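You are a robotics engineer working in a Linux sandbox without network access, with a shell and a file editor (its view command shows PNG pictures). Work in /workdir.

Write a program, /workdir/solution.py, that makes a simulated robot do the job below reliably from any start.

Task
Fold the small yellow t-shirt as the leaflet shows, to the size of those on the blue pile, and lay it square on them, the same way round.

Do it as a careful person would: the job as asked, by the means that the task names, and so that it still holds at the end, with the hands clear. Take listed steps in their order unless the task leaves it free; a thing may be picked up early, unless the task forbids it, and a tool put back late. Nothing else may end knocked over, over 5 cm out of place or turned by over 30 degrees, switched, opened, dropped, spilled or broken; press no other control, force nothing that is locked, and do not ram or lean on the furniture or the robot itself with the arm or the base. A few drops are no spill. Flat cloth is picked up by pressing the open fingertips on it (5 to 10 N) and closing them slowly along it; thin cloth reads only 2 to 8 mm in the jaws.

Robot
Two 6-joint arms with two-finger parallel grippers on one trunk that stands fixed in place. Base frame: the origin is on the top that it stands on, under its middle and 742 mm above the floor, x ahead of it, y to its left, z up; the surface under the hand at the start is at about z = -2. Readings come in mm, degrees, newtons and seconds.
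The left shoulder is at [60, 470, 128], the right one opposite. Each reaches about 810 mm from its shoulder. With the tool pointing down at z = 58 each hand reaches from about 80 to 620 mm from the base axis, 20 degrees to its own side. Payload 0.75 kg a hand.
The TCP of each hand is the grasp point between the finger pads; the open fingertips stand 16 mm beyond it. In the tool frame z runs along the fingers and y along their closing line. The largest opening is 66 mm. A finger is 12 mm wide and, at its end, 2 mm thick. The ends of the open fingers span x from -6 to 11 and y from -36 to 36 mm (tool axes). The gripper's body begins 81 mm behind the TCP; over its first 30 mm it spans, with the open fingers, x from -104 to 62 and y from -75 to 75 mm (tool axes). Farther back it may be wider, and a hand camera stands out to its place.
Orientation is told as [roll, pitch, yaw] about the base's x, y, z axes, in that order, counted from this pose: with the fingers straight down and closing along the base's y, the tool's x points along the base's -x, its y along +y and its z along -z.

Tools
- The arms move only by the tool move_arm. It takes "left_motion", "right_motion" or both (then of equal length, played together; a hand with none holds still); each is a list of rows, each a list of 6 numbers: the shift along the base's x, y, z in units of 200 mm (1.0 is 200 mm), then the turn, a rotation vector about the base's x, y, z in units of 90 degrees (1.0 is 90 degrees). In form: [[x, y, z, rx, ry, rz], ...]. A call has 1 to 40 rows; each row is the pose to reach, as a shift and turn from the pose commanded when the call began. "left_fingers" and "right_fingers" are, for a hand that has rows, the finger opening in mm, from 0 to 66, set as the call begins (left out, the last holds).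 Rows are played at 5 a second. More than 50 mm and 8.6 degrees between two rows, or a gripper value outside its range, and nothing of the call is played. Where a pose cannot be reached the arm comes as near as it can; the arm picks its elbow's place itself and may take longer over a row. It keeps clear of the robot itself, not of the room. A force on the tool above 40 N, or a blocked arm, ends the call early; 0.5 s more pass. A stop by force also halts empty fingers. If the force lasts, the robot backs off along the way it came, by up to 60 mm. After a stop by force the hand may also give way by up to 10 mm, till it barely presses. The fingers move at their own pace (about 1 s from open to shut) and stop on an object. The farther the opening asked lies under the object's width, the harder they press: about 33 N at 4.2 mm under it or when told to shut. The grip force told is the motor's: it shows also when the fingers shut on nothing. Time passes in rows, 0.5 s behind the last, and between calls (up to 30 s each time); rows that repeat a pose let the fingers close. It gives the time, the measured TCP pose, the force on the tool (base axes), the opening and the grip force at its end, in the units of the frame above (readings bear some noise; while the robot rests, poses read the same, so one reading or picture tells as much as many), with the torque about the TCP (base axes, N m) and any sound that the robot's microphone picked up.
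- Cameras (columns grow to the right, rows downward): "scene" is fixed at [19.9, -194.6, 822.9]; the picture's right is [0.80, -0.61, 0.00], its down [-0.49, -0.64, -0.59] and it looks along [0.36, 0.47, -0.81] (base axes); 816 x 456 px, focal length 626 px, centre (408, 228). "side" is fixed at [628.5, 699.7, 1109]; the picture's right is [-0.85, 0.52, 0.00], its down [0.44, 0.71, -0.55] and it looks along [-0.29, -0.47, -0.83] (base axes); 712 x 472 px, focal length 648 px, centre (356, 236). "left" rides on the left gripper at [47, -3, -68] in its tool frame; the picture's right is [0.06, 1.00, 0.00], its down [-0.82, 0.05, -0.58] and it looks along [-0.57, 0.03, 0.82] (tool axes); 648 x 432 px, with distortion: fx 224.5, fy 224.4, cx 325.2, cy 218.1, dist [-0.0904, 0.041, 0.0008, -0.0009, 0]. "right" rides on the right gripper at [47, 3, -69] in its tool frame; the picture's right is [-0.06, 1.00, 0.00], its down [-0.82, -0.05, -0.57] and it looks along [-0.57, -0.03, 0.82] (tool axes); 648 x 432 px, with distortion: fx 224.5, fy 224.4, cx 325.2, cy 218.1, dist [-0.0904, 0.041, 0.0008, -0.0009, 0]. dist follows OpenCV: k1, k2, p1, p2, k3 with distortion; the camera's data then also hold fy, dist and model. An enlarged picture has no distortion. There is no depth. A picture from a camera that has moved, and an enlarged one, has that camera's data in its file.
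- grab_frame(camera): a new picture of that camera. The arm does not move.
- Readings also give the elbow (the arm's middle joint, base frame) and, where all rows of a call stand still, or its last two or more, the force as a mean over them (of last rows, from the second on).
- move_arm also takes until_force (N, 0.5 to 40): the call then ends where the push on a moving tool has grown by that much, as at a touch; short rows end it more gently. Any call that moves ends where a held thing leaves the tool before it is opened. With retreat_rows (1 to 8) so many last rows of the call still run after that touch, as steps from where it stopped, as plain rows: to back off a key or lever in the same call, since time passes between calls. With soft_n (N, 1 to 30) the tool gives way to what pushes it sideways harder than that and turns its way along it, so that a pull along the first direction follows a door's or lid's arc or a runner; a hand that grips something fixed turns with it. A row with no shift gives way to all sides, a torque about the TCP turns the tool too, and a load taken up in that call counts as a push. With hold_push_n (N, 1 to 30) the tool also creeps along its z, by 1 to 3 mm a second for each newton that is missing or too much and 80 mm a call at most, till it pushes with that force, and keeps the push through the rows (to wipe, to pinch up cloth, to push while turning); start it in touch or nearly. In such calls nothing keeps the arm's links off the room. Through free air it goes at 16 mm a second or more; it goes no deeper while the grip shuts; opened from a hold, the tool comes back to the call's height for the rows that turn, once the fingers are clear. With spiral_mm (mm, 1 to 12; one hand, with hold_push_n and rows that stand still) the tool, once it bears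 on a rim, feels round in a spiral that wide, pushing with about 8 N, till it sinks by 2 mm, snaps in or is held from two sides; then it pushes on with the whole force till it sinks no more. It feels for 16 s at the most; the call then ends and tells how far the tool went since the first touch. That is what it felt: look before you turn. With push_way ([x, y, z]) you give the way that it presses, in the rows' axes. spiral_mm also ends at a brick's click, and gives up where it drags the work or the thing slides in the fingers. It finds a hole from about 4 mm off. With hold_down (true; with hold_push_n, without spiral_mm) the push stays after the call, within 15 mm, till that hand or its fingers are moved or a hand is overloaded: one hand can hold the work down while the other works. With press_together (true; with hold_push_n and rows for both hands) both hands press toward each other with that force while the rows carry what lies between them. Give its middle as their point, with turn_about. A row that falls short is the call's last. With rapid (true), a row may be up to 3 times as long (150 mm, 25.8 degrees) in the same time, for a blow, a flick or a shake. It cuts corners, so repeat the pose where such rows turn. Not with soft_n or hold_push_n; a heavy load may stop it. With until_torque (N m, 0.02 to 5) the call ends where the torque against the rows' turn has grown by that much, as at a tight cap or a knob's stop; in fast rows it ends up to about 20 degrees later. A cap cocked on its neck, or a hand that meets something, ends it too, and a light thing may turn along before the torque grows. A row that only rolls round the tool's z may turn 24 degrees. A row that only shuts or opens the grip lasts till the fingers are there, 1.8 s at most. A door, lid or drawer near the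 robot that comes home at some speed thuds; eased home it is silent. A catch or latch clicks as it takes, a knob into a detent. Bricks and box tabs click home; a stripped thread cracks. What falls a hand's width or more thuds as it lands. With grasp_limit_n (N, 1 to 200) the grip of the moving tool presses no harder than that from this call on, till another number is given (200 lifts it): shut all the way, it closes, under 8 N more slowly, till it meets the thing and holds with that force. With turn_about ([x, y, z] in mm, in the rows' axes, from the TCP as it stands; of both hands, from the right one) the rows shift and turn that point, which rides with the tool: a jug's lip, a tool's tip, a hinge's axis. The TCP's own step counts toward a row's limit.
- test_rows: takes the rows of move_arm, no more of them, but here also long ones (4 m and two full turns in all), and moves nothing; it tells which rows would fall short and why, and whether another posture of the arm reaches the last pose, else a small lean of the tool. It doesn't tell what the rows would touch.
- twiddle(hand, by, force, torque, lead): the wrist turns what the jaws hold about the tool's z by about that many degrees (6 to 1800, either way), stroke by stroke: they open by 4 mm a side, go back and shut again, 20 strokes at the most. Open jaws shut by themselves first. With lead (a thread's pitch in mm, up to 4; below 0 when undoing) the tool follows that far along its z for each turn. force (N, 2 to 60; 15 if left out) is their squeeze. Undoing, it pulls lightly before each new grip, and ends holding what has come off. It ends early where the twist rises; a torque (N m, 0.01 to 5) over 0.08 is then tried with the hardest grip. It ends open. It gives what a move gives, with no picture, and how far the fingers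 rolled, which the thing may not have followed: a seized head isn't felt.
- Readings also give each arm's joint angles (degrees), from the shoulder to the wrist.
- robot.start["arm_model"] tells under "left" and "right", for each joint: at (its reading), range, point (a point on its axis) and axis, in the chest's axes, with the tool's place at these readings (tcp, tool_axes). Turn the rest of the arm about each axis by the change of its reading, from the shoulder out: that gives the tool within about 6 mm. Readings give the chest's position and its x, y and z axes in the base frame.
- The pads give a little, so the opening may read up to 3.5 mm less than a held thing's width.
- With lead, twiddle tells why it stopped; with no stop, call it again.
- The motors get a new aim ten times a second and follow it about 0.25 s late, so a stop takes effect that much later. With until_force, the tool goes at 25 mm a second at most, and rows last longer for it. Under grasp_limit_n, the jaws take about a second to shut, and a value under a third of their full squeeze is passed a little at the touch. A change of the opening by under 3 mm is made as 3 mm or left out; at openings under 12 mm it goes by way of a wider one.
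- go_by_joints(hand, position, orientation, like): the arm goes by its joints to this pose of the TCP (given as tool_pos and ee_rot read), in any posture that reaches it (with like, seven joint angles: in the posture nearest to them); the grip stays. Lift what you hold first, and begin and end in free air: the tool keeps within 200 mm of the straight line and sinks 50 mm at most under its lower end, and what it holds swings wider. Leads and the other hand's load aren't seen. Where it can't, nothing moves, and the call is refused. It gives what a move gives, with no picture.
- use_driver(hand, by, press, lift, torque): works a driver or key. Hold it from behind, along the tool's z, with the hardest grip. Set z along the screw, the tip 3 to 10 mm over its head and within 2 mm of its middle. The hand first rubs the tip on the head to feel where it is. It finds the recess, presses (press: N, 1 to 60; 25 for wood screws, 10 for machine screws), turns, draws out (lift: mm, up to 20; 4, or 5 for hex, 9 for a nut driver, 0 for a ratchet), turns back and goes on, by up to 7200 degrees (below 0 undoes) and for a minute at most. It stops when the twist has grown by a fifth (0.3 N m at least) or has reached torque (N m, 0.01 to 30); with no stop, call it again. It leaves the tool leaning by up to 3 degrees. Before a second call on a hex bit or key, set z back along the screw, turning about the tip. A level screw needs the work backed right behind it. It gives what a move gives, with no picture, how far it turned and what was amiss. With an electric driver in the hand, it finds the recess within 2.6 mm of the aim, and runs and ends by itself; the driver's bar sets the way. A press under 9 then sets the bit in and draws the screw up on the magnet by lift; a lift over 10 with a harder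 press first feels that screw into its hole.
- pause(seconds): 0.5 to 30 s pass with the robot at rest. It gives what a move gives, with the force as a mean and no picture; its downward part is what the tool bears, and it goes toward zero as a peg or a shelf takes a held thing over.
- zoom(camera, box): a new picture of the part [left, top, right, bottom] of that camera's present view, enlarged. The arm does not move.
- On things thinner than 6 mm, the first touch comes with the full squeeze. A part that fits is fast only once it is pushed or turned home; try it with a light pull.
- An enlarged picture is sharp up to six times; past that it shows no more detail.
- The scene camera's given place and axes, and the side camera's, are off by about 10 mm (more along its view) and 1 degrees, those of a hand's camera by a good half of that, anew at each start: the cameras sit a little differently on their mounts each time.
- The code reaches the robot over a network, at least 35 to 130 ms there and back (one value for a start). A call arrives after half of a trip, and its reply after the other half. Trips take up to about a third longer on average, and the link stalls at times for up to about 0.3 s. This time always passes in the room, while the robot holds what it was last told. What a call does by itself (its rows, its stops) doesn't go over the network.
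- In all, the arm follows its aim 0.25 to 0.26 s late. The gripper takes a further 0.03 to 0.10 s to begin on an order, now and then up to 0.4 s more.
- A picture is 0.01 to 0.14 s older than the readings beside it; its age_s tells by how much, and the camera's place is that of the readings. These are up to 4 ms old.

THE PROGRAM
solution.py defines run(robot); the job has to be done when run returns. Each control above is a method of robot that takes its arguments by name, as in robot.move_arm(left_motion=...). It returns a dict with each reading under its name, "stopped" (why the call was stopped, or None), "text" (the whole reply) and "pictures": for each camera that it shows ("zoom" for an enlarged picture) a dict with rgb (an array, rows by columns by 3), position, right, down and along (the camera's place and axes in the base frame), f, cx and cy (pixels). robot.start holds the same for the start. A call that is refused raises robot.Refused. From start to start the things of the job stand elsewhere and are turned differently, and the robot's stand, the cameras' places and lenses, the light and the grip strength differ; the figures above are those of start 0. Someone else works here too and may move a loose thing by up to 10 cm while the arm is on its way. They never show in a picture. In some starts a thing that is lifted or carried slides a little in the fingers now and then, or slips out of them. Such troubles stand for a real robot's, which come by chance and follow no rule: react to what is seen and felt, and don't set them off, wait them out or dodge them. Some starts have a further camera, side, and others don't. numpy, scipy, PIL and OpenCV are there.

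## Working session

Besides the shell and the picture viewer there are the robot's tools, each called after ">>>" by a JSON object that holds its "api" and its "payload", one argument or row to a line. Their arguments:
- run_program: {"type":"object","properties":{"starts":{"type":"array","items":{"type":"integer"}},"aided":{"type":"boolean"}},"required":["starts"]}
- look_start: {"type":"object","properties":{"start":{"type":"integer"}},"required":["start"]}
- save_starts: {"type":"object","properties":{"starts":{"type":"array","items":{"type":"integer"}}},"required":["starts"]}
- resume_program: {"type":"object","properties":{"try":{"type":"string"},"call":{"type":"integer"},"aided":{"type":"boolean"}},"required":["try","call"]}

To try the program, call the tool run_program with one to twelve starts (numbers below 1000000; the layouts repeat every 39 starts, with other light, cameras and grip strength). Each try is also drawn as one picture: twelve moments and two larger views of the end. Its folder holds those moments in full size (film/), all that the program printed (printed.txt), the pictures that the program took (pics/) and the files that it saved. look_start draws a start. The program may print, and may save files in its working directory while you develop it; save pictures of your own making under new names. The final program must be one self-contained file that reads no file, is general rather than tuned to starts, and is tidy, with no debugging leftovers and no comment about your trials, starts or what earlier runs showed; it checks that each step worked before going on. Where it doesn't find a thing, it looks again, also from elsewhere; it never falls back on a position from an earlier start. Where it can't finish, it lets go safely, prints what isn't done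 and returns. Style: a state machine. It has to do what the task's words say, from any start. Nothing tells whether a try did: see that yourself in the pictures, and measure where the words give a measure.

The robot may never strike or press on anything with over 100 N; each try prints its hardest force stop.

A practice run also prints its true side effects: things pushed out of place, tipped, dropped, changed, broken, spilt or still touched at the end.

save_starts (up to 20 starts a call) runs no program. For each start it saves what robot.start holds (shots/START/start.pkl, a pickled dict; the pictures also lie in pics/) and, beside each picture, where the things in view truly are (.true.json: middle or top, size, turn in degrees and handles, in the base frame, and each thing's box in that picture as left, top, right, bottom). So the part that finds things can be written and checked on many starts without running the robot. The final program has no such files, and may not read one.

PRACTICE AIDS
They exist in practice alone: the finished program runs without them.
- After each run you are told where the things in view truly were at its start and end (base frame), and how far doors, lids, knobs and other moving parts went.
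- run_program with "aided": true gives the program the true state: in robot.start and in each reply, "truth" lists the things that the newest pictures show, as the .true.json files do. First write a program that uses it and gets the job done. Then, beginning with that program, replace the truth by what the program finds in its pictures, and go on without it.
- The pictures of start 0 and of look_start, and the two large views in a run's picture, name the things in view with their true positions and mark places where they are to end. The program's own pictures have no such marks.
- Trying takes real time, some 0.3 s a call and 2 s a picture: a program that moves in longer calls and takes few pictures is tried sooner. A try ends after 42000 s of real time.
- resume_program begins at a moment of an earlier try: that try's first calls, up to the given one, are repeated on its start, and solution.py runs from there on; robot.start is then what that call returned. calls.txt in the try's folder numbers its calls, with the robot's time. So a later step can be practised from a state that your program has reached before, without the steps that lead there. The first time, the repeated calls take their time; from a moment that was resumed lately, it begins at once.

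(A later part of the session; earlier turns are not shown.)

```bash
cd /workdir && wc -l src/* && cat src/80_job.py
```

```text
    62 src/10_head.py
   103 src/20_kin.py
   126 src/30_view.py
   136 src/40_calib.py
   177 src/45_plan.py
    99 src/50_arms.py
   148 src/60_cloth.py
   142 src/65_room.py
   187 src/70_hands.py
   130 src/75_places.py
   824 src/80_job.py
  2134 total

# ---------------------------------------------------------------- the job

# The left hand's poses for the first look (the right's are mirrored): place, yaw, lean and its bearing.
FIRST_LOOKS = [((230, 250, 380), 0, 0, 0), ((290, 230, 330), 70, 10, 0), ((185, 235, 330), -60, 3, 0),
               ((220, 170, 280), -110, 10, 0), ((200, 200, 300), 0, 18, 90), ((170, 190, 280), 110, 10, 0),
               ((200, 190, 200), 30, 20, 0), ((230, 190, 300), 0, -12, 0)]
MOST_ROUNDS, MOST_FAILURES, MOST_LAYINGS = 55, 7, 4

Sight = namedtuple("Sight", "cloth image views")
Grasp = namedtuple("Grasp", "point ridge")

# Laying the shirt down with two hands: the fingers' opening for the pinch, the widest gap between the
# hands, how far the shirt hangs down, how much of it is trailed out flat, and the fingers' lean at the end.
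Lay = namedtuple("Lay", "opening gap hang trail lean")
SPREAD, FLAT = Lay(36, 470, 310, 310, 0.0), Lay(32, 298, 410, 415, 0.4)

# A fold: the fingers' opening, the arc's rise as a share of its radius, and the height and the opening
# at which the fingers let go.
Fold = namedtuple("Fold", "opening rise height release")
SIDE_FOLD, HEM_FOLD = Fold(32, 0.5, 18, 50), Fold(32, 0.6, 30, 50)

# One hand's part in a fold: from where to where, how much it matters that the jaws close along the
# fold's way, and whether it takes a sleeve.
Move = namedtuple("Move", "start end strict sleeve", defaults=(3.0, False))


def first_possible(attempt, options):
    """What the attempt gives for the first of the options that the arms can do."""
    for option in options:
        try:
            return attempt(option)
        except NoWay:
            continue
    raise NoWay("the arms can do it in none of the ways")


def abreast(middle, across, gap, z, ridges, strict, lean=(0.0, 0.0)):
    """Stops for two hands that hold an edge between them; across is the bearing from right to left."""
    return {hand: Stop(at_height(middle + SIDE[hand] * gap / 2 * heading(across), z), ridges[hand] + across, strict,
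                       False, lean) for hand in HANDS}


def by_hand(stops):
    return {hand: [pair[hand] for pair in stops] for hand in stops[0]}


def leftward(v):
    """The bearing of the line from the right hand to the left, counted so that it passes through +y."""
    return np.pi / 2 + wrap(bearing(v) - np.pi / 2)


class Job:
    """The state machine. Each state is a method that does one step, checks it and names the next state."""

    def __init__(self, robot):
        self.robot, self.hands = robot, Hands(robot)
        self.planner, self.arms = self.hands.planner, self.hands.arms
        self.leaflet = self.leaflet_home = self.pile = self.sight = self.hem = self.packet = None
        self.pile_top, self.far_edge, self.rounds = 0.0, Frame((600, 0), 0.0), 0
        self.room, self.places, self.steps, self.failures = None, {}, [], 0
        self.last_held, self.last_lay, self.tail, self.folded = [], None, None, []
        self.undone = "the shirt is not spread out"

    def run(self):
        state = self.look_around
        while state:
            if state != self.assess:
                self.steps.append(state)
            try:
                following = state()
                state, self.failures = following, self.failures * (state == self.assess)
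            except (Trouble, self.robot.Refused) as trouble:
                self.failures += 1
                state = self.recover(state, trouble)
        print("Not done: " + self.undone if self.undone else "The shirt lies folded on the pile.")
        if self.leaflet_home:
            print("Not done: the leaflet is not back in its place")

    def steps_since(self, *states):
        return list(itertools.takewhile(lambda step: step not in states, reversed(self.steps)))

    # ------------------------------------------------------------ getting to know the table

    def look_from(self, looks, take):
        views = []
        for point, yaw, lean, toward in looks:
            ways = {}
            for hand in HANDS:
                place = np.multiply(point, [1, SIDE[hand], 1])
                outward = azimuth(hand, place)
                axes = tool_axes(outward + SIDE[hand] * yaw * DEG, lean * DEG, outward + SIDE[hand] * toward * DEG)
                ways[hand] = [inverse(hand, place, axes)]
            self.hands.go(ways, OPEN, step=80)
            views += [take(hand) for hand in HANDS]
        return views

    def look_around(self):
        """Calibrates the hands' cameras, and finds the leaflet, the pile and the table."""
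        hands = self.hands
        views = self.look_from(FIRST_LOOKS, self.arms.view)
        for hand in HANDS:
            own = [view for view in views if view.hand == hand]
            hands.fingers[hand], hands.white[hand] = finger_mask(own), table_white(own)
            for view in own:
                view.clear, view.white = ~grown(hands.fingers[hand], 3), hands.white[hand]
        errors, points = calibrate(views, hands.fingers)
        if len(points) < 50 or max(abs(errors[hand] / ERROR_SPREAD).max() for hand in HANDS) > 8:
            raise Trouble("the pictures do not agree")
        self.arms.errors = errors
        for view in views:
            view.correct(errors[view.hand])
        self.pile = find_pile(views, 30.0)
        self.pile_top = self.pile and height_of(self.pile, points)
        if self.pile_top is None:
            raise Trouble("the pile is not found")
        self.set_leaflet(find_leaflet(views, points, 0.0))
        self.look_at_pile()
        self.feel_table(is_yellow(mosaic(views, ROOM, 10.0)))
        self.set_leaflet(find_leaflet(views, points, self.planner.table))
        if self.leaflet is None:
            self.far_edge = find_far_edge(views, self.planner.table)
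        return self.make_room

    def set_leaflet(self, frame):
        """Without a leaflet ahead, the hands keep out of the unseen room behind the robot."""
        self.leaflet = frame
        self.planner.things["leaflet"] = (leaflet_box(frame, self.planner.table) if frame else
                                          Box(np.array([-300, 0, 120]), np.eye(3), (200, 400, 150)))

    def set_pile(self, pile):
        self.pile, self.planner.things["pile"] = pile, pile_box(pile, self.pile_top + 5)

    def look_at_pile(self):
        for most_dent in (15, 15, 40):
            known = self.places and self.pile
            pile = (find_pile([self.view_of_pile()], self.pile_top, known)
                    or find_pile(self.look_from(FIRST_LOOKS[:4], self.hands.view), self.pile_top, known))
            if pile:
                moved = norm(middle_of(pile) - middle_of(self.pile))
                self.set_pile(pile)
                if moved < 25 and pile.dent < most_dent:
                    return
        raise Trouble("the pile is not found")

    def watch_pile(self, views):
        """Chooses the places anew if these views show all of the pile, and somewhere else."""
        with contextlib.suppress(Trouble):
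            pile = find_pile(views, self.pile_top, self.pile)
            whole = pile and max(abs(pile.length - self.pile.length), abs(pile.width - self.pile.width), pile.dent) < 18
            if whole and norm(middle_of(pile) - middle_of(self.pile)) > 20:
                self.set_pile(self.pile._replace(frame=pile.frame))
                self.choose_places()

    def view_of_pile(self):
        middle = at_height(middle_of(self.pile), self.pile_top)
        nearer = "left" if middle[1] > 0 else "right"

        def view(option):
            hand, distance, quarters = option
            posture = looking(hand, middle, distance, self.pile.frame.angle + quarters * np.pi / 2)
            if self.planner.clearance(hand, body(hand, posture, OPEN)) < 15:
                raise NoWay("no room for the camera")
            self.hands.travel({hand: [posture], OTHER[hand]: [parked(OTHER[hand])]}, OPEN)
            return self.hands.view(hand)

        return first_possible(view, itertools.product((nearer, OTHER[nearer]), (400, 360, 320), (1, -1, 0, 2)))

    def feel_table(self, shirt):
        """Each hand touches the bare table at a free spot."""
        room = Places(self.planner, Frame((370, 0), 0.0))
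        free = np.minimum.reduce([room.tall, room.low + 30, ROOM.cell * ndimage.distance_transform_edt(~shirt) + 30])
        ways = {}
        for hand in HANDS:
            score = np.minimum(free, 90) - 0.1 * norm(ROOM.xy - [260, SIDE[hand] * 190])
            spot = ROOM.xy.reshape(-1, 2)[np.argmax(score - 100 * (SIDE[hand] * ROOM.xy[..., 1] < 110))]
            ways[hand] = [Stop(at_height(spot, self.pile_top - 30), azimuth(hand, spot), 1.0, True)]
        self.hands.press({hand: path[0] for hand, path in self.hands.plan_anew(ways, 30)[0].items()}, 30)
        self.hands.level = {hand: self.hands.tips(hand)[2] for hand in HANDS}
        self.planner.table = np.mean(list(self.hands.level.values()))
        self.hands.nudge(dict.fromkeys(HANDS, 80 * UP))

    def choose_places(self):
        self.room = Places(self.planner, self.far_edge)
        collar_far = self.pile.frame.along[0] < 0
        self.places = {"rope": self.room.for_rope(), "spread": self.room.for_spread(collar_far),
                       "flat": self.room.for_flat(collar_far, self.pile.frame.origin[1] > 0)}

    def make_room(self):
        """Sets the leaflet back for the time being if the shirt could not lie flat before it."""
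        if self.leaflet_home:
            self.look_at_leaflet()
        self.choose_places()
        if self.leaflet:
            now, back, cost = self.leaflet, Frame((515, self.leaflet.origin[1]), 0.0), self.places["flat"][0].cost
            self.set_leaflet(back)
            self.choose_places()
            self.set_leaflet(now)
            if cost - self.places["flat"][0].cost > 0.8:
                self.leaflet_home = self.leaflet_home or now
                self.slide_leaflet(back)
            self.choose_places()
        return self.assess

    def look_at_leaflet(self):
        views = []
        for looks in ([FIRST_LOOKS[4], FIRST_LOOKS[6], FIRST_LOOKS[7]], FIRST_LOOKS[:3]):
            views += self.look_from(looks, self.hands.view)
            frame = find_leaflet(views, points_in_space(views), self.planner.table)
            if frame:
                return self.set_leaflet(frame)
        raise Trouble("the leaflet is not found")

    def slide_leaflet(self, goal):
        """Takes the leaflet by its two side edges and slides it there, or as far as it goes lightly."""
        frames = [Frame(x[:2], x[2]) for x in np.linspace([*self.leaflet.origin, self.leaflet.angle],
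                                                          [*goal.origin, goal.angle], 5)]

        def way(hand, dip, skew, roll):
            finger = turn([0, 0, SIDE[hand] * skew]) @ [0, -SIDE[hand] * np.cos(dip), -np.sin(dip)]
            side = roll * unit(np.cross([1, 0, 0], finger))
            tool = np.column_stack([side, np.cross(finger, side), finger])
            path = []
            for frame, back in [(frames[0], 95), *((frame, 0) for frame in frames), (frames[-1], 70)]:
                card = spin(2, frame.angle) @ spin(1, CARD_LEAN)
                point = card @ ([0, SIDE[hand] * (CARD_HALF_WIDTH - 32), 105] - back * finger)
                path.append(inverse(hand, at_height(frame.origin, self.planner.table) + point, card @ tool))
            path = np.array(path)
            gap = self.planner.clearance(hand, body(hand, path[:1], 50)).min()
            return (min(joint_room(path).min(), 0.2) - 0.3 * skew - 0.02 * max(0, 10 - gap)
                    - 0.1 * abs(np.diff(path, axis=0)).max()), path

        paths = {hand: max((way(hand, dip * DEG, skew * DEG, roll) for dip in (22, 32) for skew in (0, 8, 16, 24)
                            for roll in (1, -1)), key=lambda found: found[0])[1] for hand in HANDS}
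        paths = {hand: np.clip(path, JOINT_LOW, JOINT_HIGH) for hand, path in paths.items()}
        self.hands.travel({hand: [shifted(hand, path[0], [-90, 0, 70]), path[0]] for hand, path in paths.items()}, 56)
        try:
            self.hands.go({hand: path[1:2] for hand, path in paths.items()}, step=20)
            self.hands.nudge(dict.fromkeys(HANDS, 0), 0, grasp_limit_n=14)
            held = self.leaflet.local(self.hands.middle())
            self.hands.go({hand: path[2:-1] for hand, path in paths.items()}, step=20, until_force=13)
            angle = bearing(self.hands.tips("left") - self.hands.tips("right")) - np.pi / 2
            self.set_leaflet(Frame(Frame(self.hands.middle(), angle).place(-held), angle))
        finally:
            self.hands.nudge(dict.fromkeys(HANDS, 0), 50, grasp_limit_n=200)
            self.hands.go({hand: [shifted(hand, self.arms.joints(hand), extra - 75 * self.arms.aim(hand)[1][:, 2])
                                  for extra in ([0, 0, 0], [-100, 0, 80])] for hand in HANDS})
        self.hands.travel({hand: [parked(hand)] for hand in HANDS}, OPEN)
        self.look_at_leaflet()

    # ------------------------------------------------------------ spreading the shirt out

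    def look(self, height=4.0):
        """The shirt from above, looked for farther afield if it is not in the middle."""
        views, aside = [], -40 * np.sign(self.pile.frame.origin[1])
        for x, y in ((245, 155), (330, 400), (180, 170)):
            self.hands.travel({hand: [looking(hand, np.array([x, aside + SIDE[hand] * y, 0]), 450,
                                              -SIDE[hand] * np.pi / 2)] for hand in HANDS}, OPEN)
            views += [self.hands.view(hand) for hand in HANDS]
            mask, seen = self.shirt_in(views, self.planner.table + height)
            if mask.sum() > 4000 and ((grown(mask, 3) & ~seen).sum() < 50 or len(views) == 6):
                self.sight = Sight(Outline(MAP, mask), mosaic(views, MAP, self.planner.table + height), views)
                self.watch_pile(views)
                return self.sight.cloth
        raise Trouble("the shirt is not found")

    def shirt_in(self, views, z):
        """The cells of the map that are yellow in all the views that show them well, and those shown."""
        mask, seen = True, False
        for view in views:
            image, clear = view.colours(MAP, z)
            clear &= unit(view.position - at_height(MAP.xy, z))[..., 2] > 0.62
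            mask, seen = mask & (is_yellow(image) | ~clear), seen | clear
        if self.leaflet:
            u, v = np.moveaxis(self.leaflet.local(MAP.xy), -1, 0)
            mask &= (u < 70) | (abs(v) > 1.3 * CARD_HALF_WIDTH)
        return grown(ndimage.binary_fill_holes(grown(largest_part(grown(mask & seen, -1)), 7)), -6), seen

< truncated lines 292-573 >
...   """How far to the side of this frame, which lies at the hem, the neck is; None if its notch does not show."""
        aside, likeness = find_neck(self.sight.cloth, frame)
        return aside if likeness > 0.72 and self.overhang() < 25 else None

    def overhang(self):
        """How far the collar reaches beyond the table's edge."""
        return self.far_edge.local(self.hem.place((SHIRT_LENGTH, 0)))[0]

    def middle_line(self):
        """Where across the hem's frame the strip is to have its middle, near the hem and at the sleeves."""
        if not self.folded:
            return 0.0, self.neck(self.hem) or 0.0
        side = self.folded[0]
        u, v = self.hem.local(self.sight.cloth.rim).T
        return [side * np.clip((side * v)[abs(u - at) < 15].max(initial=0) - self.pile.width / 2 + less, -25, 25)
                for at, less in ((50, 6), (335, 3))]

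    def fold_side(self):
        """Folds one side in by the hem's corner and the cuff, beginning with the side next to the pile."""
        self.undone = "the sides are not folded in"
        cloth, hem = self.sight.cloth, self.hem
        side = -self.folded[0] if self.folded else self.pile_side()
        low, high = self.middle_line()

        def over(point, middle, upward, share):
            u, v = hem.local(point)
            return point, hem.place((u + upward, middle + side * share * self.pile.width - (v - middle) / 2))

        corner = Move(*over(cloth.inside(hem.place((28, side * HALF_HEM)), 8), low, -4, 0.76 + 0.04 * hem.along[0]), strict=20)
        cuffs = [Move(*over(point, high, 10, 0.63), sleeve=True)
                 for point in np.linspace(self.cuff(side), hem.place((335, side * 150)), 4)]
        self.fold_over([[cuff, corner] for cuff in cuffs], -side * hem.across, SIDE_FOLD)
        self.folded.append(side)
        return self.check_side

    def find_folded(self):
        """Finds the shirt's frame anew from its creases and its straight edges."""
        cloth = self.look(7)
        rim = [along_polyline([(0, -60), (0, 60)], 12)]
        for side in (1, -1):
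            v, end = (self.pile.width / 2, 380) if side in self.folded else (HALF_HEM + 3, 220)
            rim.append(along_polyline([(20, side * v), (end, side * v)], 12))
        self.hem, depths = cloth.fit(self.hem, np.concatenate(rim), 1.0)
        if np.median(abs(depths)) > 8:
            raise Trouble("the side did not fold straight")
        return cloth

    def check_side(self):
        cloth = self.find_folded()
        u, v = self.hem.local(cloth.rim).T
        if (self.folded[-1] * v).max() > self.pile.width / 2 + 22 and self.steps[-4:].count(self.tuck_in) < 2:
            return self.tuck_in
        if len(self.folded) == 2 and abs(self.neck(self.hem) or 0) > 17:
            return self.assess
        if self.make_way(NEED_OF_HEM if len(self.folded) == 2 else need_of_side(-self.folded[0], True)):
            self.find_folded()
        return self.fold_hem if len(self.folded) == 2 else self.fold_side

    def tuck_in(self):
        """Lays in what still sticks out on the side just folded."""
        cloth, side = self.sight.cloth, self.folded[-1]
        point = cloth.inside(cloth.rim[np.argmax(side * self.hem.local(cloth.rim)[:, 1])], 8)
        u = self.hem.local(point)[0]
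        end = self.hem.place((325, -35 * side) if u > 270 else (u, 35 * side))
        self.fold_over([[Move(point, end)]], -side * self.hem.across, SIDE_FOLD)
        return self.check_side

    def fold_hem(self):
        """Takes the hem up to the collar, so far that the packet gets the pile's length.

        The shirt slips toward the lifted hem, unless its collar hangs over the table's edge.
        """
        self.undone = "the hem is not folded up"
        cloth, hem, moves = self.sight.cloth, self.hem, []
        u, v = hem.local(cloth.rim).T
        at_hem, at_collar = np.r_[v[u < 25], 0], np.r_[v[abs(u - 360) < 10], 0]
        half, slip = np.clip(np.ptp(at_hem) / 2 - 16, 58, 68), 25 * (self.overhang() < 0)
        far = np.clip(u.max(), 424, 436) + 368 - slip - 2 * self.pile.length
        for side in (1, -1):
            start = cloth.inside(hem.place((0, (at_hem.min() + at_hem.max()) / 2 + side * half)), 9)
            end = far - hem.local(start)[0], (at_collar.min() + at_collar.max()) / 2 + side * (half + 4)
            moves.append(Move(start, hem.place(end)))
        self.fold_over([moves], hem.along, HEM_FOLD)
        self.make_way(NEED_OF_PACKET)
        return self.check_packet

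    def check_packet(self):
        """On the table the packet is a little longer and narrower than it will be on the pile."""
        self.undone = "the shirt is not folded to the pile's size"
        self.look_at_pile()
        self.packet = fit_block(self.look(10), self.hem.angle)
        return self.carry_to_pile if self.off_size(13, -9) < 17 + self.rounds / 6 else self.assess

    def off_size(self, longer=0, wider=0):
        packet, pile = self.packet, with_rim(self.pile)
        return max(abs(packet.length - longer - pile.length), abs(packet.width - wider - pile.width), 1.6 * packet.bulge)

    # ------------------------------------------------------------ laying it on the pile

    def carry_stops(self, packet, held):
        """Stops that hang the packet up by these two places of its frame and lay it on the pile the other side up."""
        pile, top, frame = self.pile.frame, self.pile_top, packet.frame
        left = np.sign(frame.across[1])
        first, last = leftward(left * frame.across), leftward(-left * pile.across)
        (hang, off), (uneven, gap) = np.mean(held, 0), held[0] - held[1]
        gap, ridges, high, stops = max(122, abs(gap) - 3), dict.fromkeys(HANDS, 0.0), top + hang + 35, []
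        for share in (0.15, 0.45, 0.75, 1):
            stops.append(abreast(frame.place((hang - 0.7 * hang * share ** 1.5, off)), first, gap, high * share,
                                 ridges, 2.0, (0.8 * share - 0.6) * frame.along))
        touch, lie = np.array([-21, 7 * np.sign(pile.local((0, 0))[1]) - off]), np.array([hang, -off])
        begin, end = frame.place((0.3 * hang, off)), pile.place(touch)
        for x in between([*begin, first], [*end, last], 5):
            clear_of_mast = np.sqrt(max(0, 1 - (x[1] / 210) ** 2)) * 150
            stops.append(abreast(np.array([max(x[0], clear_of_mast or x[0]), x[1]]), x[2], gap, high, ridges, 2.0,
                                 -0.5 * pile.along))
        for share in np.linspace(0, 1, 8):
            z = top + hang - 5 - (hang - 43) * share ** 1.25
            stops.append(abreast(pile.place(touch + share * (lie - touch)), last, gap, z, ridges, 3.0, -0.6 * pile.along))
        for pair, lying in zip(stops, np.r_[np.zeros(9), np.linspace(0, 1, 8)]):
            for hand, stop in pair.items():
                sag = self.hands.level[hand] - self.planner.table + give(hand, stop.point) / 2 - 4
                stop.point[:] += SIDE[hand] * uneven / 2 * at_height(lying * pile.along, 1 - lying) + sag * UP
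        return by_hand(stops)

    def carry_to_pile(self):
        """Hangs the packet from all layers of its collar end, which keeps its folds shut, and lays it on the pile."""
        self.undone = "the shirt is not on the pile"
        hands, packet, frame = self.hands, self.packet, self.packet.frame
        past_hem = np.clip(2 * packet.length - 390, OPEN, 95)
        u, v = frame.local(self.sight.cloth.rim).T

        def plan(across):
            held = np.array([(u[abs(v - place) < 8].max(initial=packet.length - 35) + 6 - past_hem, place)
                             for place in np.sign(frame.across[1]) * np.array(across)])
            grips = {hand: Stop(at_height(frame.place(place + (OPEN / 2, 0)), hands.level[hand] + 4),
                                frame.angle + np.pi / 2, 3.0, True, slope=-0.15 * frame.along)
                     for hand, place in zip(HANDS, held)}
            ways = self.carry_stops(packet, held)
            return hands.plan_anew({hand: [grips[hand]._replace(yaw=way[0].yaw), *way] for hand, way in ways.items()},
                                   OPEN)[0]

        paths = first_possible(plan, [(64, -64), (69, -69), (40, -70), (70, -40)])
        paths = hands.pinch(paths, OPEN, dict.fromkeys(HANDS, -frame.along))
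        ways = self.carry_stops(packet, frame.local([
            hands.tips(hand) + OPEN / 2 * hands.jaws_toward(hand, -frame.along) for hand in HANDS]))
        for begin, end, step in ((0, 10, 45), (10, 17, 30)):
            hands.go({hand: [shifted(hand, q, stop.point - forward(hand, q)[0])
                             for q, stop in zip(path[begin:end], ways[hand][begin:])]
                      for hand, path in paths.items()}, step=step)
            hands.settle({hand: way[end - 1].point for hand, way in ways.items()}, 3)
        hands.let_uncurl(HANDS, OPEN, self.pile.frame.along)
        return self.check_pile

    def check_pile(self):
        """Measures the shirt on the pile and chooses what is still to be put right."""
        view, z = self.view_of_pile(), self.pile_top + 20
        self.sight = Sight(Outline(MAP, convex(self.shirt_in([view], z)[0])), mosaic([view], MAP, z), [view])
        self.set_pile(pile_under(view, self.pile, self.pile_top))
        self.undone = "the shirt is not folded neatly"
        pile, packet = with_rim(self.pile), fit_block(self.sight.cloth, self.pile.frame.angle)
        self.packet, since = packet, self.steps_since(self.carry_to_pile)
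        if not self.print_shows() or self.off_size() > 35:
            return self.take_off
        if self.uncurl not in since:
            return self.uncurl
        if self.off_size() > 15 or abs(find_collar(self.sight.image, packet)) > 18:
            return self.take_off
        self.undone = "the shirt does not lie square on the pile"
        off = pile.frame.local(corners_of(packet)) - pile.frame.local(corners_of(pile))
        short, aside = off[:2].mean(0)
        if abs(off).max() > 10 and max(short, abs(aside)) > 4 and since.count(self.square_up) < 3:
            return self.square_up
        if abs(off).max() > 16:
            return self.take_off
        self.undone = None
        return self.finish

    def on_packet(self, local, slope):
        """A stop for pressing on the shirt on the pile with the jaws lengthwise."""
        frame = self.packet.frame
        return Stop(at_height(frame.place(local), self.pile_top + 12), frame.angle + np.pi / 2, 3.0, True,
                    slope=slope * frame.along)

    def uncurl(self):
        """Holds the chest down with one finger of each hand and strokes the collar end flat with the other."""
        hands, along = self.hands, self.packet.frame.along
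        paths = first_possible(
            lambda across: self.share_out(across, lambda hand, v: [self.on_packet((self.packet.length - 58, v), 0.17)], 40),
            [(60, -60), (0,), (45,), (-45,)])
        hands.press({hand: path[0] for hand, path in paths.items()}, 12)
        hands.keep_one_finger(paths, OPEN, along)
        self.arms.play({hand: [shifted(hand, self.arms.joints(hand), at_height(on * along, rise))
                               for on, rise in ((0, 15), (10, 35), (15, 70))] for hand in paths})
        return self.check_pile

    def square_up(self):
        """Takes the shirt by its folded end and draws that to the pile's end."""
        hands, frame, pile = self.hands, self.packet.frame, with_rim(self.pile)
        short = pile.frame.local(frame.origin)[0]
        paths = first_possible(
            lambda across: self.share_out([across], lambda hand, v: [self.on_packet((max(12, 14 - short), v), 0.0)], 36),
            (0, 30, -30, 55, -55))
        hands.press({hand: path[0] for hand, path in paths.items()}, 36)
        hands.keep_one_finger(paths, 0, frame.along)
        shift = pile.frame.place((min((pile.length - self.packet.length) / 2, short), 0)) - frame.origin
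        goals = {hand: hands.tips(hand) + at_height(shift, 14.0) for hand in paths}
        hands.nudge({hand: (give(hand, goal) + 16) * UP for hand, goal in goals.items()})
        hands.settle(goals, 4)
        hands.let_uncurl(paths, 40, -frame.along)
        return self.check_pile

    def take_off(self):
        """Lifts the shirt straight up off the pile by a corner of its collar end, to fold it anew."""
        if self.steps.count(self.carry_to_pile) >= MOST_LAYINGS or self.rounds > MOST_ROUNDS - 14:
            return self.finish
        tips = sorted(corners_of(self.packet)[2:], key=lambda tip: abs(tip[1]))
        return self.hang_from([Grasp(self.sight.cloth.inside(tip, 30), self.packet.frame.angle) for tip in tips], 330)

    # ------------------------------------------------------------ ending

    def put_down(self):
        """Lets the shirt hang from one hand, lays it on the free part of the table and gets the hands clear."""
        hands = self.hands
        holders = sorted((hand for hand in hands.holding if self.arms.opening(hand) >= 0.5),
                         key=lambda hand: SIDE[hand] * self.pile.frame.origin[1])[:1]
        hands.holding = set(holders)
        hands.let_go([hand for hand in HANDS if hand not in holders])
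        for hand in holders:
            hands.travel({OTHER[hand]: [parked(OTHER[hand])]})
            hands.go(first_possible(lambda place: hands.plan_on(
                {hand: self.rope_stops(hand, hands.tips(hand) + 30 * UP, 0.0, place)}), self.places["rope"][:4]), step=70)
            hands.let_go([hand])

    def recover(self, state, trouble):
        """Lets go safely after a step has failed, and names the state that takes a new look."""
        print("%s: %s" % (state.__name__, str(trouble)[:80]))
        try:
            self.put_down()
        except (Trouble, self.robot.Refused):
            self.hands.holding = set()
            with contextlib.suppress(self.robot.Refused):
                self.arms.play({hand: [shifted(hand, self.arms.joints(hand), 40 * UP)] for hand in HANDS}, 30)
        if state == self.finish:
            return self.finish if self.steps.count(state) < 3 else None
        if not self.places:
            return self.look_around if self.failures < 3 else None
        if self.failures > MOST_FAILURES:
            return self.finish
        if state in (self.make_room, self.check_packet, self.check_pile) and self.failures < 2:
            return state
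        return self.check_pile if state in (self.uncurl, self.square_up) else self.assess

    def finish(self):
        """Puts the leaflet back where it stood and takes the hands clear."""
        if self.leaflet_home:
            self.look_at_leaflet()
            self.slide_leaflet(self.leaflet_home)
            if norm(self.leaflet.origin - self.leaflet_home.origin) > 25:
                raise Trouble("the leaflet is not back in its place")
            self.leaflet_home = None
        self.hands.travel({hand: [parked(hand)] for hand in HANDS}, OPEN)


def run(robot):
    Job(robot).run()
```

```bash
cd /workdir && sed -n 290,575p src/80_job.py
```

```text
        self.undone, self.folded = "the shirt is not spread out", []
        cloth = self.look()
        self.hem, likeness = find_hem(cloth)
        if self.failures > 1:
            return self.string_out
        if cloth.area < 85000 and likeness > 0.55 and self.steps[-1] == self.spread_by_ends and not self.failures:
            return self.lay_by_hem
        if cloth.area < 85000 or likeness < 0.75:
            tried = self.steps_since(self.string_out, self.turn_over, self.fold_side).count(self.spread_by_ends)
            return self.spread_by_ends if self.far_pairs() and tried < 3 else self.string_out
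        right_way_round = self.hem.along @ self.pile.frame.along < 0
        if self.print_shows(self.hem.local(cloth.rim)[:, 0].max() - 40) == right_way_round:
            return self.turn_over
        if right_way_round and self.lies_flat():
            return self.assess if self.make_way(need_of_side(self.pile_side(), False), 4.0) else self.fold_side
        return self.spread_by_sleeves if self.steps[-2:] == [self.lay_by_hem] * 2 else self.lay_by_hem

    def lies_flat(self):
        """Whether the shoulders lie where they should, as far as they are on the table."""
        shoulders = self.hem.place(both_sides(along_polyline(HALF_BODY[1:], 15)))
        over_edge = np.maximum(0, self.far_edge.local(shoulders)[:, 0])
        return (self.sight.cloth.depth(shoulders) + over_edge).min() > -25

    def ground(self, hand, point, reach=8):
        """The height of what cloth lies on around this point: the table, the pile or an arm's foot plate."""
        boxes = [self.planner.things["pile"], *(box for box in ROBOT_PARTS if box.half[2] < 20)]
        return max([self.hands.level[hand], *(box.middle[2] + box.half[2] for box in boxes
                                              if box_distance(box, at_height(point, box.middle[2])) < reach)])

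    def on_cloth(self, hand, grasp, strict=1.0, lean=(0.0, 0.0)):
        return Stop(at_height(grasp.point, self.ground(hand, grasp.point)), grasp.ridge, strict, True, lean)

    def pinch(self, paths, opening):
        cloth = self.sight.cloth
        nearest = {hand: cloth.rim[norm(cloth.rim - forward(hand, path[0])[0][:2]).argmin()]
                   for hand, path in paths.items()}
        return self.hands.pinch(paths, opening, {hand: cloth.inward(point)[0] for hand, point in nearest.items()})

    def corner(self, tip):
        inward = self.sight.cloth.inward(tip)[0]
        inset = min((14, 26, 38), key=lambda inset: self.crowded(tip + inset * inward) + 3 * inset)
        return Grasp(tip + inset * inward, bearing(inward))

    def crowded(self, point, wanted=22):
        room = min(ROOM.sample(np.minimum(self.room.tall, self.room.low), point),
                   *(norm(point - SHOULDER[hand][:2]) - 150 for hand in HANDS))
        return min(200.0, 5 * max(0.0, wanted - room))

    def sleeve_tips(self):
        """The outermost corners of the sleeves, by the hand on whose side they lie."""
        cloth, hem = self.sight.cloth, self.hem
        sides = {hand: SIDE[hand] * np.sign(hem.across[1]) for hand in HANDS}
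        return {hand: self.corner(cloth.farthest(side * hem.across + 0.4 * hem.along, hem.place((300, side * 200)), 130))
                for hand, side in sides.items()}

    def far_pairs(self):
        """Pairs of sharp corners so far apart that they are ends of the shirt, other than those last held."""
        pairs, least = [], 375 if self.last_lay else 410
        corners = [(self.corner(tip), share) for tip, share in self.sight.cloth.tips()]
        for (a, share_a), (b, share_b) in itertools.permutations(corners, 2):
            span, leftness = norm(a.point - b.point), unit(a.point - b.point)[1]
            again = sum(min(norm(a.point - held), norm(b.point - held)) < 70 for held in self.last_held) == 2
            if span > least and not again and leftness > -0.2:
                cost = 400 * (share_a + share_b) + self.crowded(a.point) + self.crowded(b.point) - span - 20 * leftness
                pairs.append((cost, {"left": a, "right": b}))
        return [pair for _, pair in sorted(pairs, key=lambda found: found[0])]

    def rope_stops(self, hand, start, ridge, place):
        """Lifts the shirt clear from the start and draws it out along the table."""
        side = place.left * SIDE[hand]
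        reach = place.frame.place((0, -270 * side)) - SHOULDER[hand][:2]
        too_far = max(0.0, norm(reach) - 615)
        top = at_height(SHOULDER[hand][:2] + reach - too_far * unit(reach), 535)
        end = at_height(min((place.frame.place((0, v * side)) for v in np.linspace(too_far + 265, 200, 12)),
                            key=lambda point: self.crowded(point, 50) // 50), 40)
        self.last_held, self.last_lay, self.tail = [], None, top[:2]
        return [Stop(point, ridge, 0.02) for point in [*between(start, top, 7), top, *between(top, end, 9)]]

    def hang_from(self, grasps, straight_up=70):
        """Hangs the shirt from the first of these corners in reach and lays it down lengthwise, away from the pile."""
        first = "left" if self.pile.frame.origin[1] < 0 else "right"

        def plan(option):
            grasp, hand, place = option
            down = self.on_cloth(hand, grasp, 0.5)
            rising = between(down.point, down.point + straight_up * UP, straight_up // 70)
            stops = [down, *(Stop(point, grasp.ridge, 0.5) for point in rising),
                     *self.rope_stops(hand, rising[-1], grasp.ridge, place)]
            return self.hands.plan_anew({hand: stops}, 36)[0]

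        paths = first_possible(plan, itertools.product(grasps, (first, OTHER[first]), self.places["rope"][:3]))
        self.hands.go(self.pinch(paths, 36), step=70)
        self.hands.let_go(paths)
        return self.assess

    def string_out(self):
        """Takes the corner that sticks out most, or that hung lowest, so that an end of the shirt comes out."""
        cloth = self.sight.cloth
        tips = sorted(cloth.tips(), key=lambda tip: self.crowded(self.corner(tip[0]).point) + (
            -norm(tip[0] - cloth.core()) if self.tail is None else 300 * tip[1] + norm(tip[0] - self.tail)))
        return self.hang_from([self.corner(tip) for tip, _ in tips[max(0, self.failures - 2):] + tips])

    def turn_over(self):
        """Takes the sleeve next to the pile over to the other side, which turns the shirt face down."""
        return self.hang_from([self.sleeve_tips()["left" if self.pile.frame.origin[1] > 0 else "right"]])

    def lay_stops(self, place, ridges, gap, lay):
        """Lowers the hanging shirt so that it trails behind the hands and ends flat at the place."""
        flat = max(24, lay.hang - lay.trail + 20)
        track = [*np.linspace((lay.trail + 50, lay.hang + 50), (38, flat), 10), (8, 9)]
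        pairs = [abreast(place.frame.place((u, 0)), leftward(place.left * place.frame.across), gap,
                         self.planner.table + z, ridges, 0.1 if z > 150 else 1.0, lay.lean * place.frame.along * (z < 150))
                 for u, z in track]
        for hand, stop in itertools.chain(*(pair.items() for pair in pairs)):
            stop.point[2] = max(stop.point[2], self.ground(hand, stop.point, 25) + 9)
        return pairs

    def plan_lift(self, grasps, place, gap, lay, lean=(0.0, 0.0)):
        """Plans the whole of picking up two corners, drawing them apart and laying the shirt at the place."""
        line = grasps["left"].point - grasps["right"].point
        start = np.r_[grasps["right"].point + line / 2, leftward(line), min(gap, norm(line)), 70]
        end = np.r_[place.frame.place((lay.trail + 20, 0)), leftward(place.left * place.frame.across), gap, lay.hang + 50]
        ridges = {hand: grasps[hand].ridge - start[2] for hand in HANDS}
        shares = np.linspace(0, 1, 7)[:, None] ** [1.6, 1.6, 1.3, 1, 0.8]
        stops = [{hand: self.on_cloth(hand, grasps[hand], 1.0, lean) for hand in HANDS}]
        stops += [abreast(x[:2], *x[2:], ridges, 0.1) for x in start + shares * (end - start)]
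        stops += self.lay_stops(place, ridges, lay.gap, lay)
        paths = self.hands.plan_anew(by_hand(stops), lay.opening)[0]
        return {hand: path[:9] for hand, path in paths.items()}, ridges, place

    def lay_down(self, place, ridges, gap, lay):
        stops = self.lay_stops(place, ridges, gap, lay)
        self.hands.go(self.hands.plan_on(by_hand(stops)), step=60)
        self.hands.settle({hand: stop.point for hand, stop in stops[-1].items()})
        self.last_held = [self.hands.tips(hand)[:2] for hand in HANDS]
        self.last_lay, self.tail = lay, place.frame.place((lay.trail + 100, 0))
        self.hands.let_go(HANDS)
        return self.assess

    def spread_by_ends(self):
        return self.spread(self.far_pairs()[:4])

    def spread_by_sleeves(self):
        return self.spread([self.sleeve_tips()])

    def spread(self, pairs):
        """Hangs the shirt between the first of these pairs of corners in reach and lays it down broadside."""
        def plan(option):
            grasps, place = option
            return self.plan_lift(grasps, place, min(norm(grasps["left"].point - grasps["right"].point) - 15, 420), SPREAD)

        try:
            paths, ridges, place = first_possible(plan, itertools.product(pairs, self.places["spread"][:8]))
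        except NoWay:
            return self.string_out
        paths = self.pinch(paths, SPREAD.opening)
        self.hands.go({hand: [*path[:-1], 0.85 * path[-2] + 0.15 * path[-1]] for hand, path in paths.items()}, step=70)
        self.hands.draw_apart({hand: path[-1] for hand, path in paths.items()})
        return self.lay_down(place, ridges, min(self.hands.gap() + 2, SPREAD.gap), SPREAD)

    def lay_by_hem(self):
        """Hangs the shirt from the hem's corners and lays it flat, the same side up."""
        cloth, hem, grasps = self.sight.cloth, self.hem, {}
        for hand in HANDS:
            side = SIDE[hand] * np.sign(hem.across[1])
            outward = unit(side * hem.across - hem.along)
            corner = cloth.farthest(outward, hem.place((0, side * HALF_HEM)), 45)
            grasps[hand] = Grasp(corner - 11 * outward, hem.angle + side * np.pi / 4)
        try:
            paths, ridges, place = first_possible(
                lambda place: self.plan_lift(grasps, place, FLAT.gap - 20, FLAT, 0.4 * hem.along), self.places["flat"][:5])
        except NoWay:
            return self.spread_by_sleeves
        paths = self.pinch(paths, FLAT.opening)
        gap = min(self.hands.gap() + 12, FLAT.gap)
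        self.hands.go({hand: path[:-1] for hand, path in paths.items()}, step=70)
        return self.lay_down(place, ridges, gap, FLAT)

    # ------------------------------------------------------------ folding

    def arc(self, hand, start, end, fold, ridge):
        """Stops that take a pinched edge over from start to end."""
        half, level = (end - start) / 2, self.hands.level[hand]
        return [Stop(at_height(start + half * (1 - np.cos(angle)),
                               level + fold.height * angle / np.pi + (35 + fold.rise * norm(half)) * np.sin(angle)),
                     ridge, 1.0, False, (0.6 * np.cos(angle) - 0.3) * unit(half)) for angle in between(0, np.pi, 8)]

    def share_out(self, points, way, opening):
        """Joint paths for the easiest way to share out these points among the hands."""
        plans = []
        for hands in itertools.permutations(HANDS, len(points)):
            try:
                paths, cost = self.hands.plan_anew({hand: way(hand, point) for hand, point in zip(hands, points)}, opening)
            except NoWay:
                continue
            plans.append((cost, {hand: paths[hand] for hand in hands}))
        if not plans:
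            raise NoWay("the hands cannot get at the shirt where it lies")
        return min(plans, key=lambda plan: plan[0])[1]

    def plan_fold(self, moves, way, fold):
        ridge = bearing(normal(way))
        paths = self.share_out(moves, lambda hand, move: [
            self.on_cloth(hand, Grasp(move.start, ridge), move.strict),
            *self.arc(hand, move.start, move.end, fold, ridge)], fold.opening)
        return paths, dict(zip(paths, moves))

    def fold_over(self, options, way, fold):
        """Folds the cloth that way by the first of these sets of moves that is in reach.

        A sleeve comes farther with an outstretched arm and with a thick pinch, so the hand then stops sooner.
        """
        hands = self.hands
        paths, moves = first_possible(lambda moves: self.plan_fold(moves, way, fold), options)
        self.pinch(paths, fold.opening)
        arcs = {}
        for hand, move in moves.items():
            miss, ridge = hands.tips(hand)[:2] - move.start, hands.ridge(hand)
            reach, thickness = norm(move.start - SHOULDER[hand][:2]), min(self.arms.opening(hand), 5)
            sooner = 2 * (miss @ way) + move.sleeve * (0.13 * (reach - 450) + 9 * (thickness - 3))
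            arcs[hand] = self.arc(hand, move.start + miss, move.end + miss - sooner * way, fold, ridge)
        hands.go(hands.plan_on(arcs), step=35)
        hands.settle({hand: stops[-1].point for hand, stops in arcs.items()})
        hands.let_uncurl(paths, fold.release, way)

    def draw(self, now, goal, low, high):
        """Draws what lies between these corners of a frame to the goal, pressed at two places of its leading edge."""
        middle = (low + high) / 2
        way = unit(now.local(goal.place(middle)) - middle)
        rim = along_polyline([low, (high[0], low[1]), high, (low[0], high[1]), low], 4)
        ahead, aside = (rim - middle) @ way, (rim - middle) @ normal(way)
        frames = [Frame(x[:2], x[2]) for x in np.linspace(
            [*now.place(middle), now.angle], [*goal.place(middle), now.angle + wrap(goal.angle - now.angle)], 4)]

        track = np.stack([frame.place(rim - middle) for frame in frames], 1)
        ahead -= 8 * (short_of(35, self.room.low, track) + short_of(30, self.room.tall, track))

        def plan(back):
            spots = [rim[np.argmax(ahead - 4 * abs(aside - side * max(64, 0.76 * aside.max())))] - middle - back * way
                     for side in (1, -1)]
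            return self.share_out(spots, lambda hand, spot: [
                self.on_cloth(hand, Grasp(frame.place(spot + k * np.sign(spot @ normal(way)) * normal(way)),
                                          frame.angle + bearing(way)), 0.2) for k, frame in enumerate(frames)], 36)

        self.hands.drag(first_possible(plan, (0, 35)), 36)

    def make_way(self, need, worth=0.7):
        """Draws the shirt to where the next step has more room, if there is such a place."""
        goal = self.room.better(self.hem, need, worth)
        if goal is None:
            return False
        try:
            self.draw(self.hem, goal, need.body.min(0) + (25, 28), need.body.max(0) - (50, 28))
        except NoWay:
            return False
        self.hem = goal
        return True

    def pile_side(self):
        return np.sign(self.hem.local(self.pile.frame.origin)[1])

    def cuff(self, side):
        """Where to pinch the sleeve's end, clear of the things around it."""
        cloth = self.sight.cloth
        u, v = self.hem.local(cloth.rim).T
        room = ROOM.sample(np.minimum(self.room.tall, self.room.low + 10), cloth.rim)
        return cloth.inside(cloth.rim[np.argmax(side * v - 0.2 * abs(u - 335)
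                                                - 1.5 * np.maximum(0, 22 - room))], 10)

    def neck(self, frame):
        """How far to the side of this frame, which lies at the hem, the neck is; None if its notch does not show."""
        aside, likeness = find_neck(self.sight.cloth, frame)
        return aside if likeness > 0.72 and self.overhang() < 25 else None

    def overhang(self):
        """How far the collar reaches beyond the table's edge."""
        return self.far_edge.local(self.hem.place((SHIRT_LENGTH, 0)))[0]

    def middle_line(self):
        """Where across the hem's frame the strip is to have its middle, near the hem and at the sleeves."""
        if not self.folded:
            return 0.0, self.neck(self.hem) or 0.0
        side = self.folded[0]
        u, v = self.hem.local(self.sight.cloth.rim).T
        return [side * np.clip((side * v)[abs(u - at) < 15].max(initial=0) - self.pile.width / 2 + less, -25, 25)
                for at, less in ((50, 6), (335, 3))]
```

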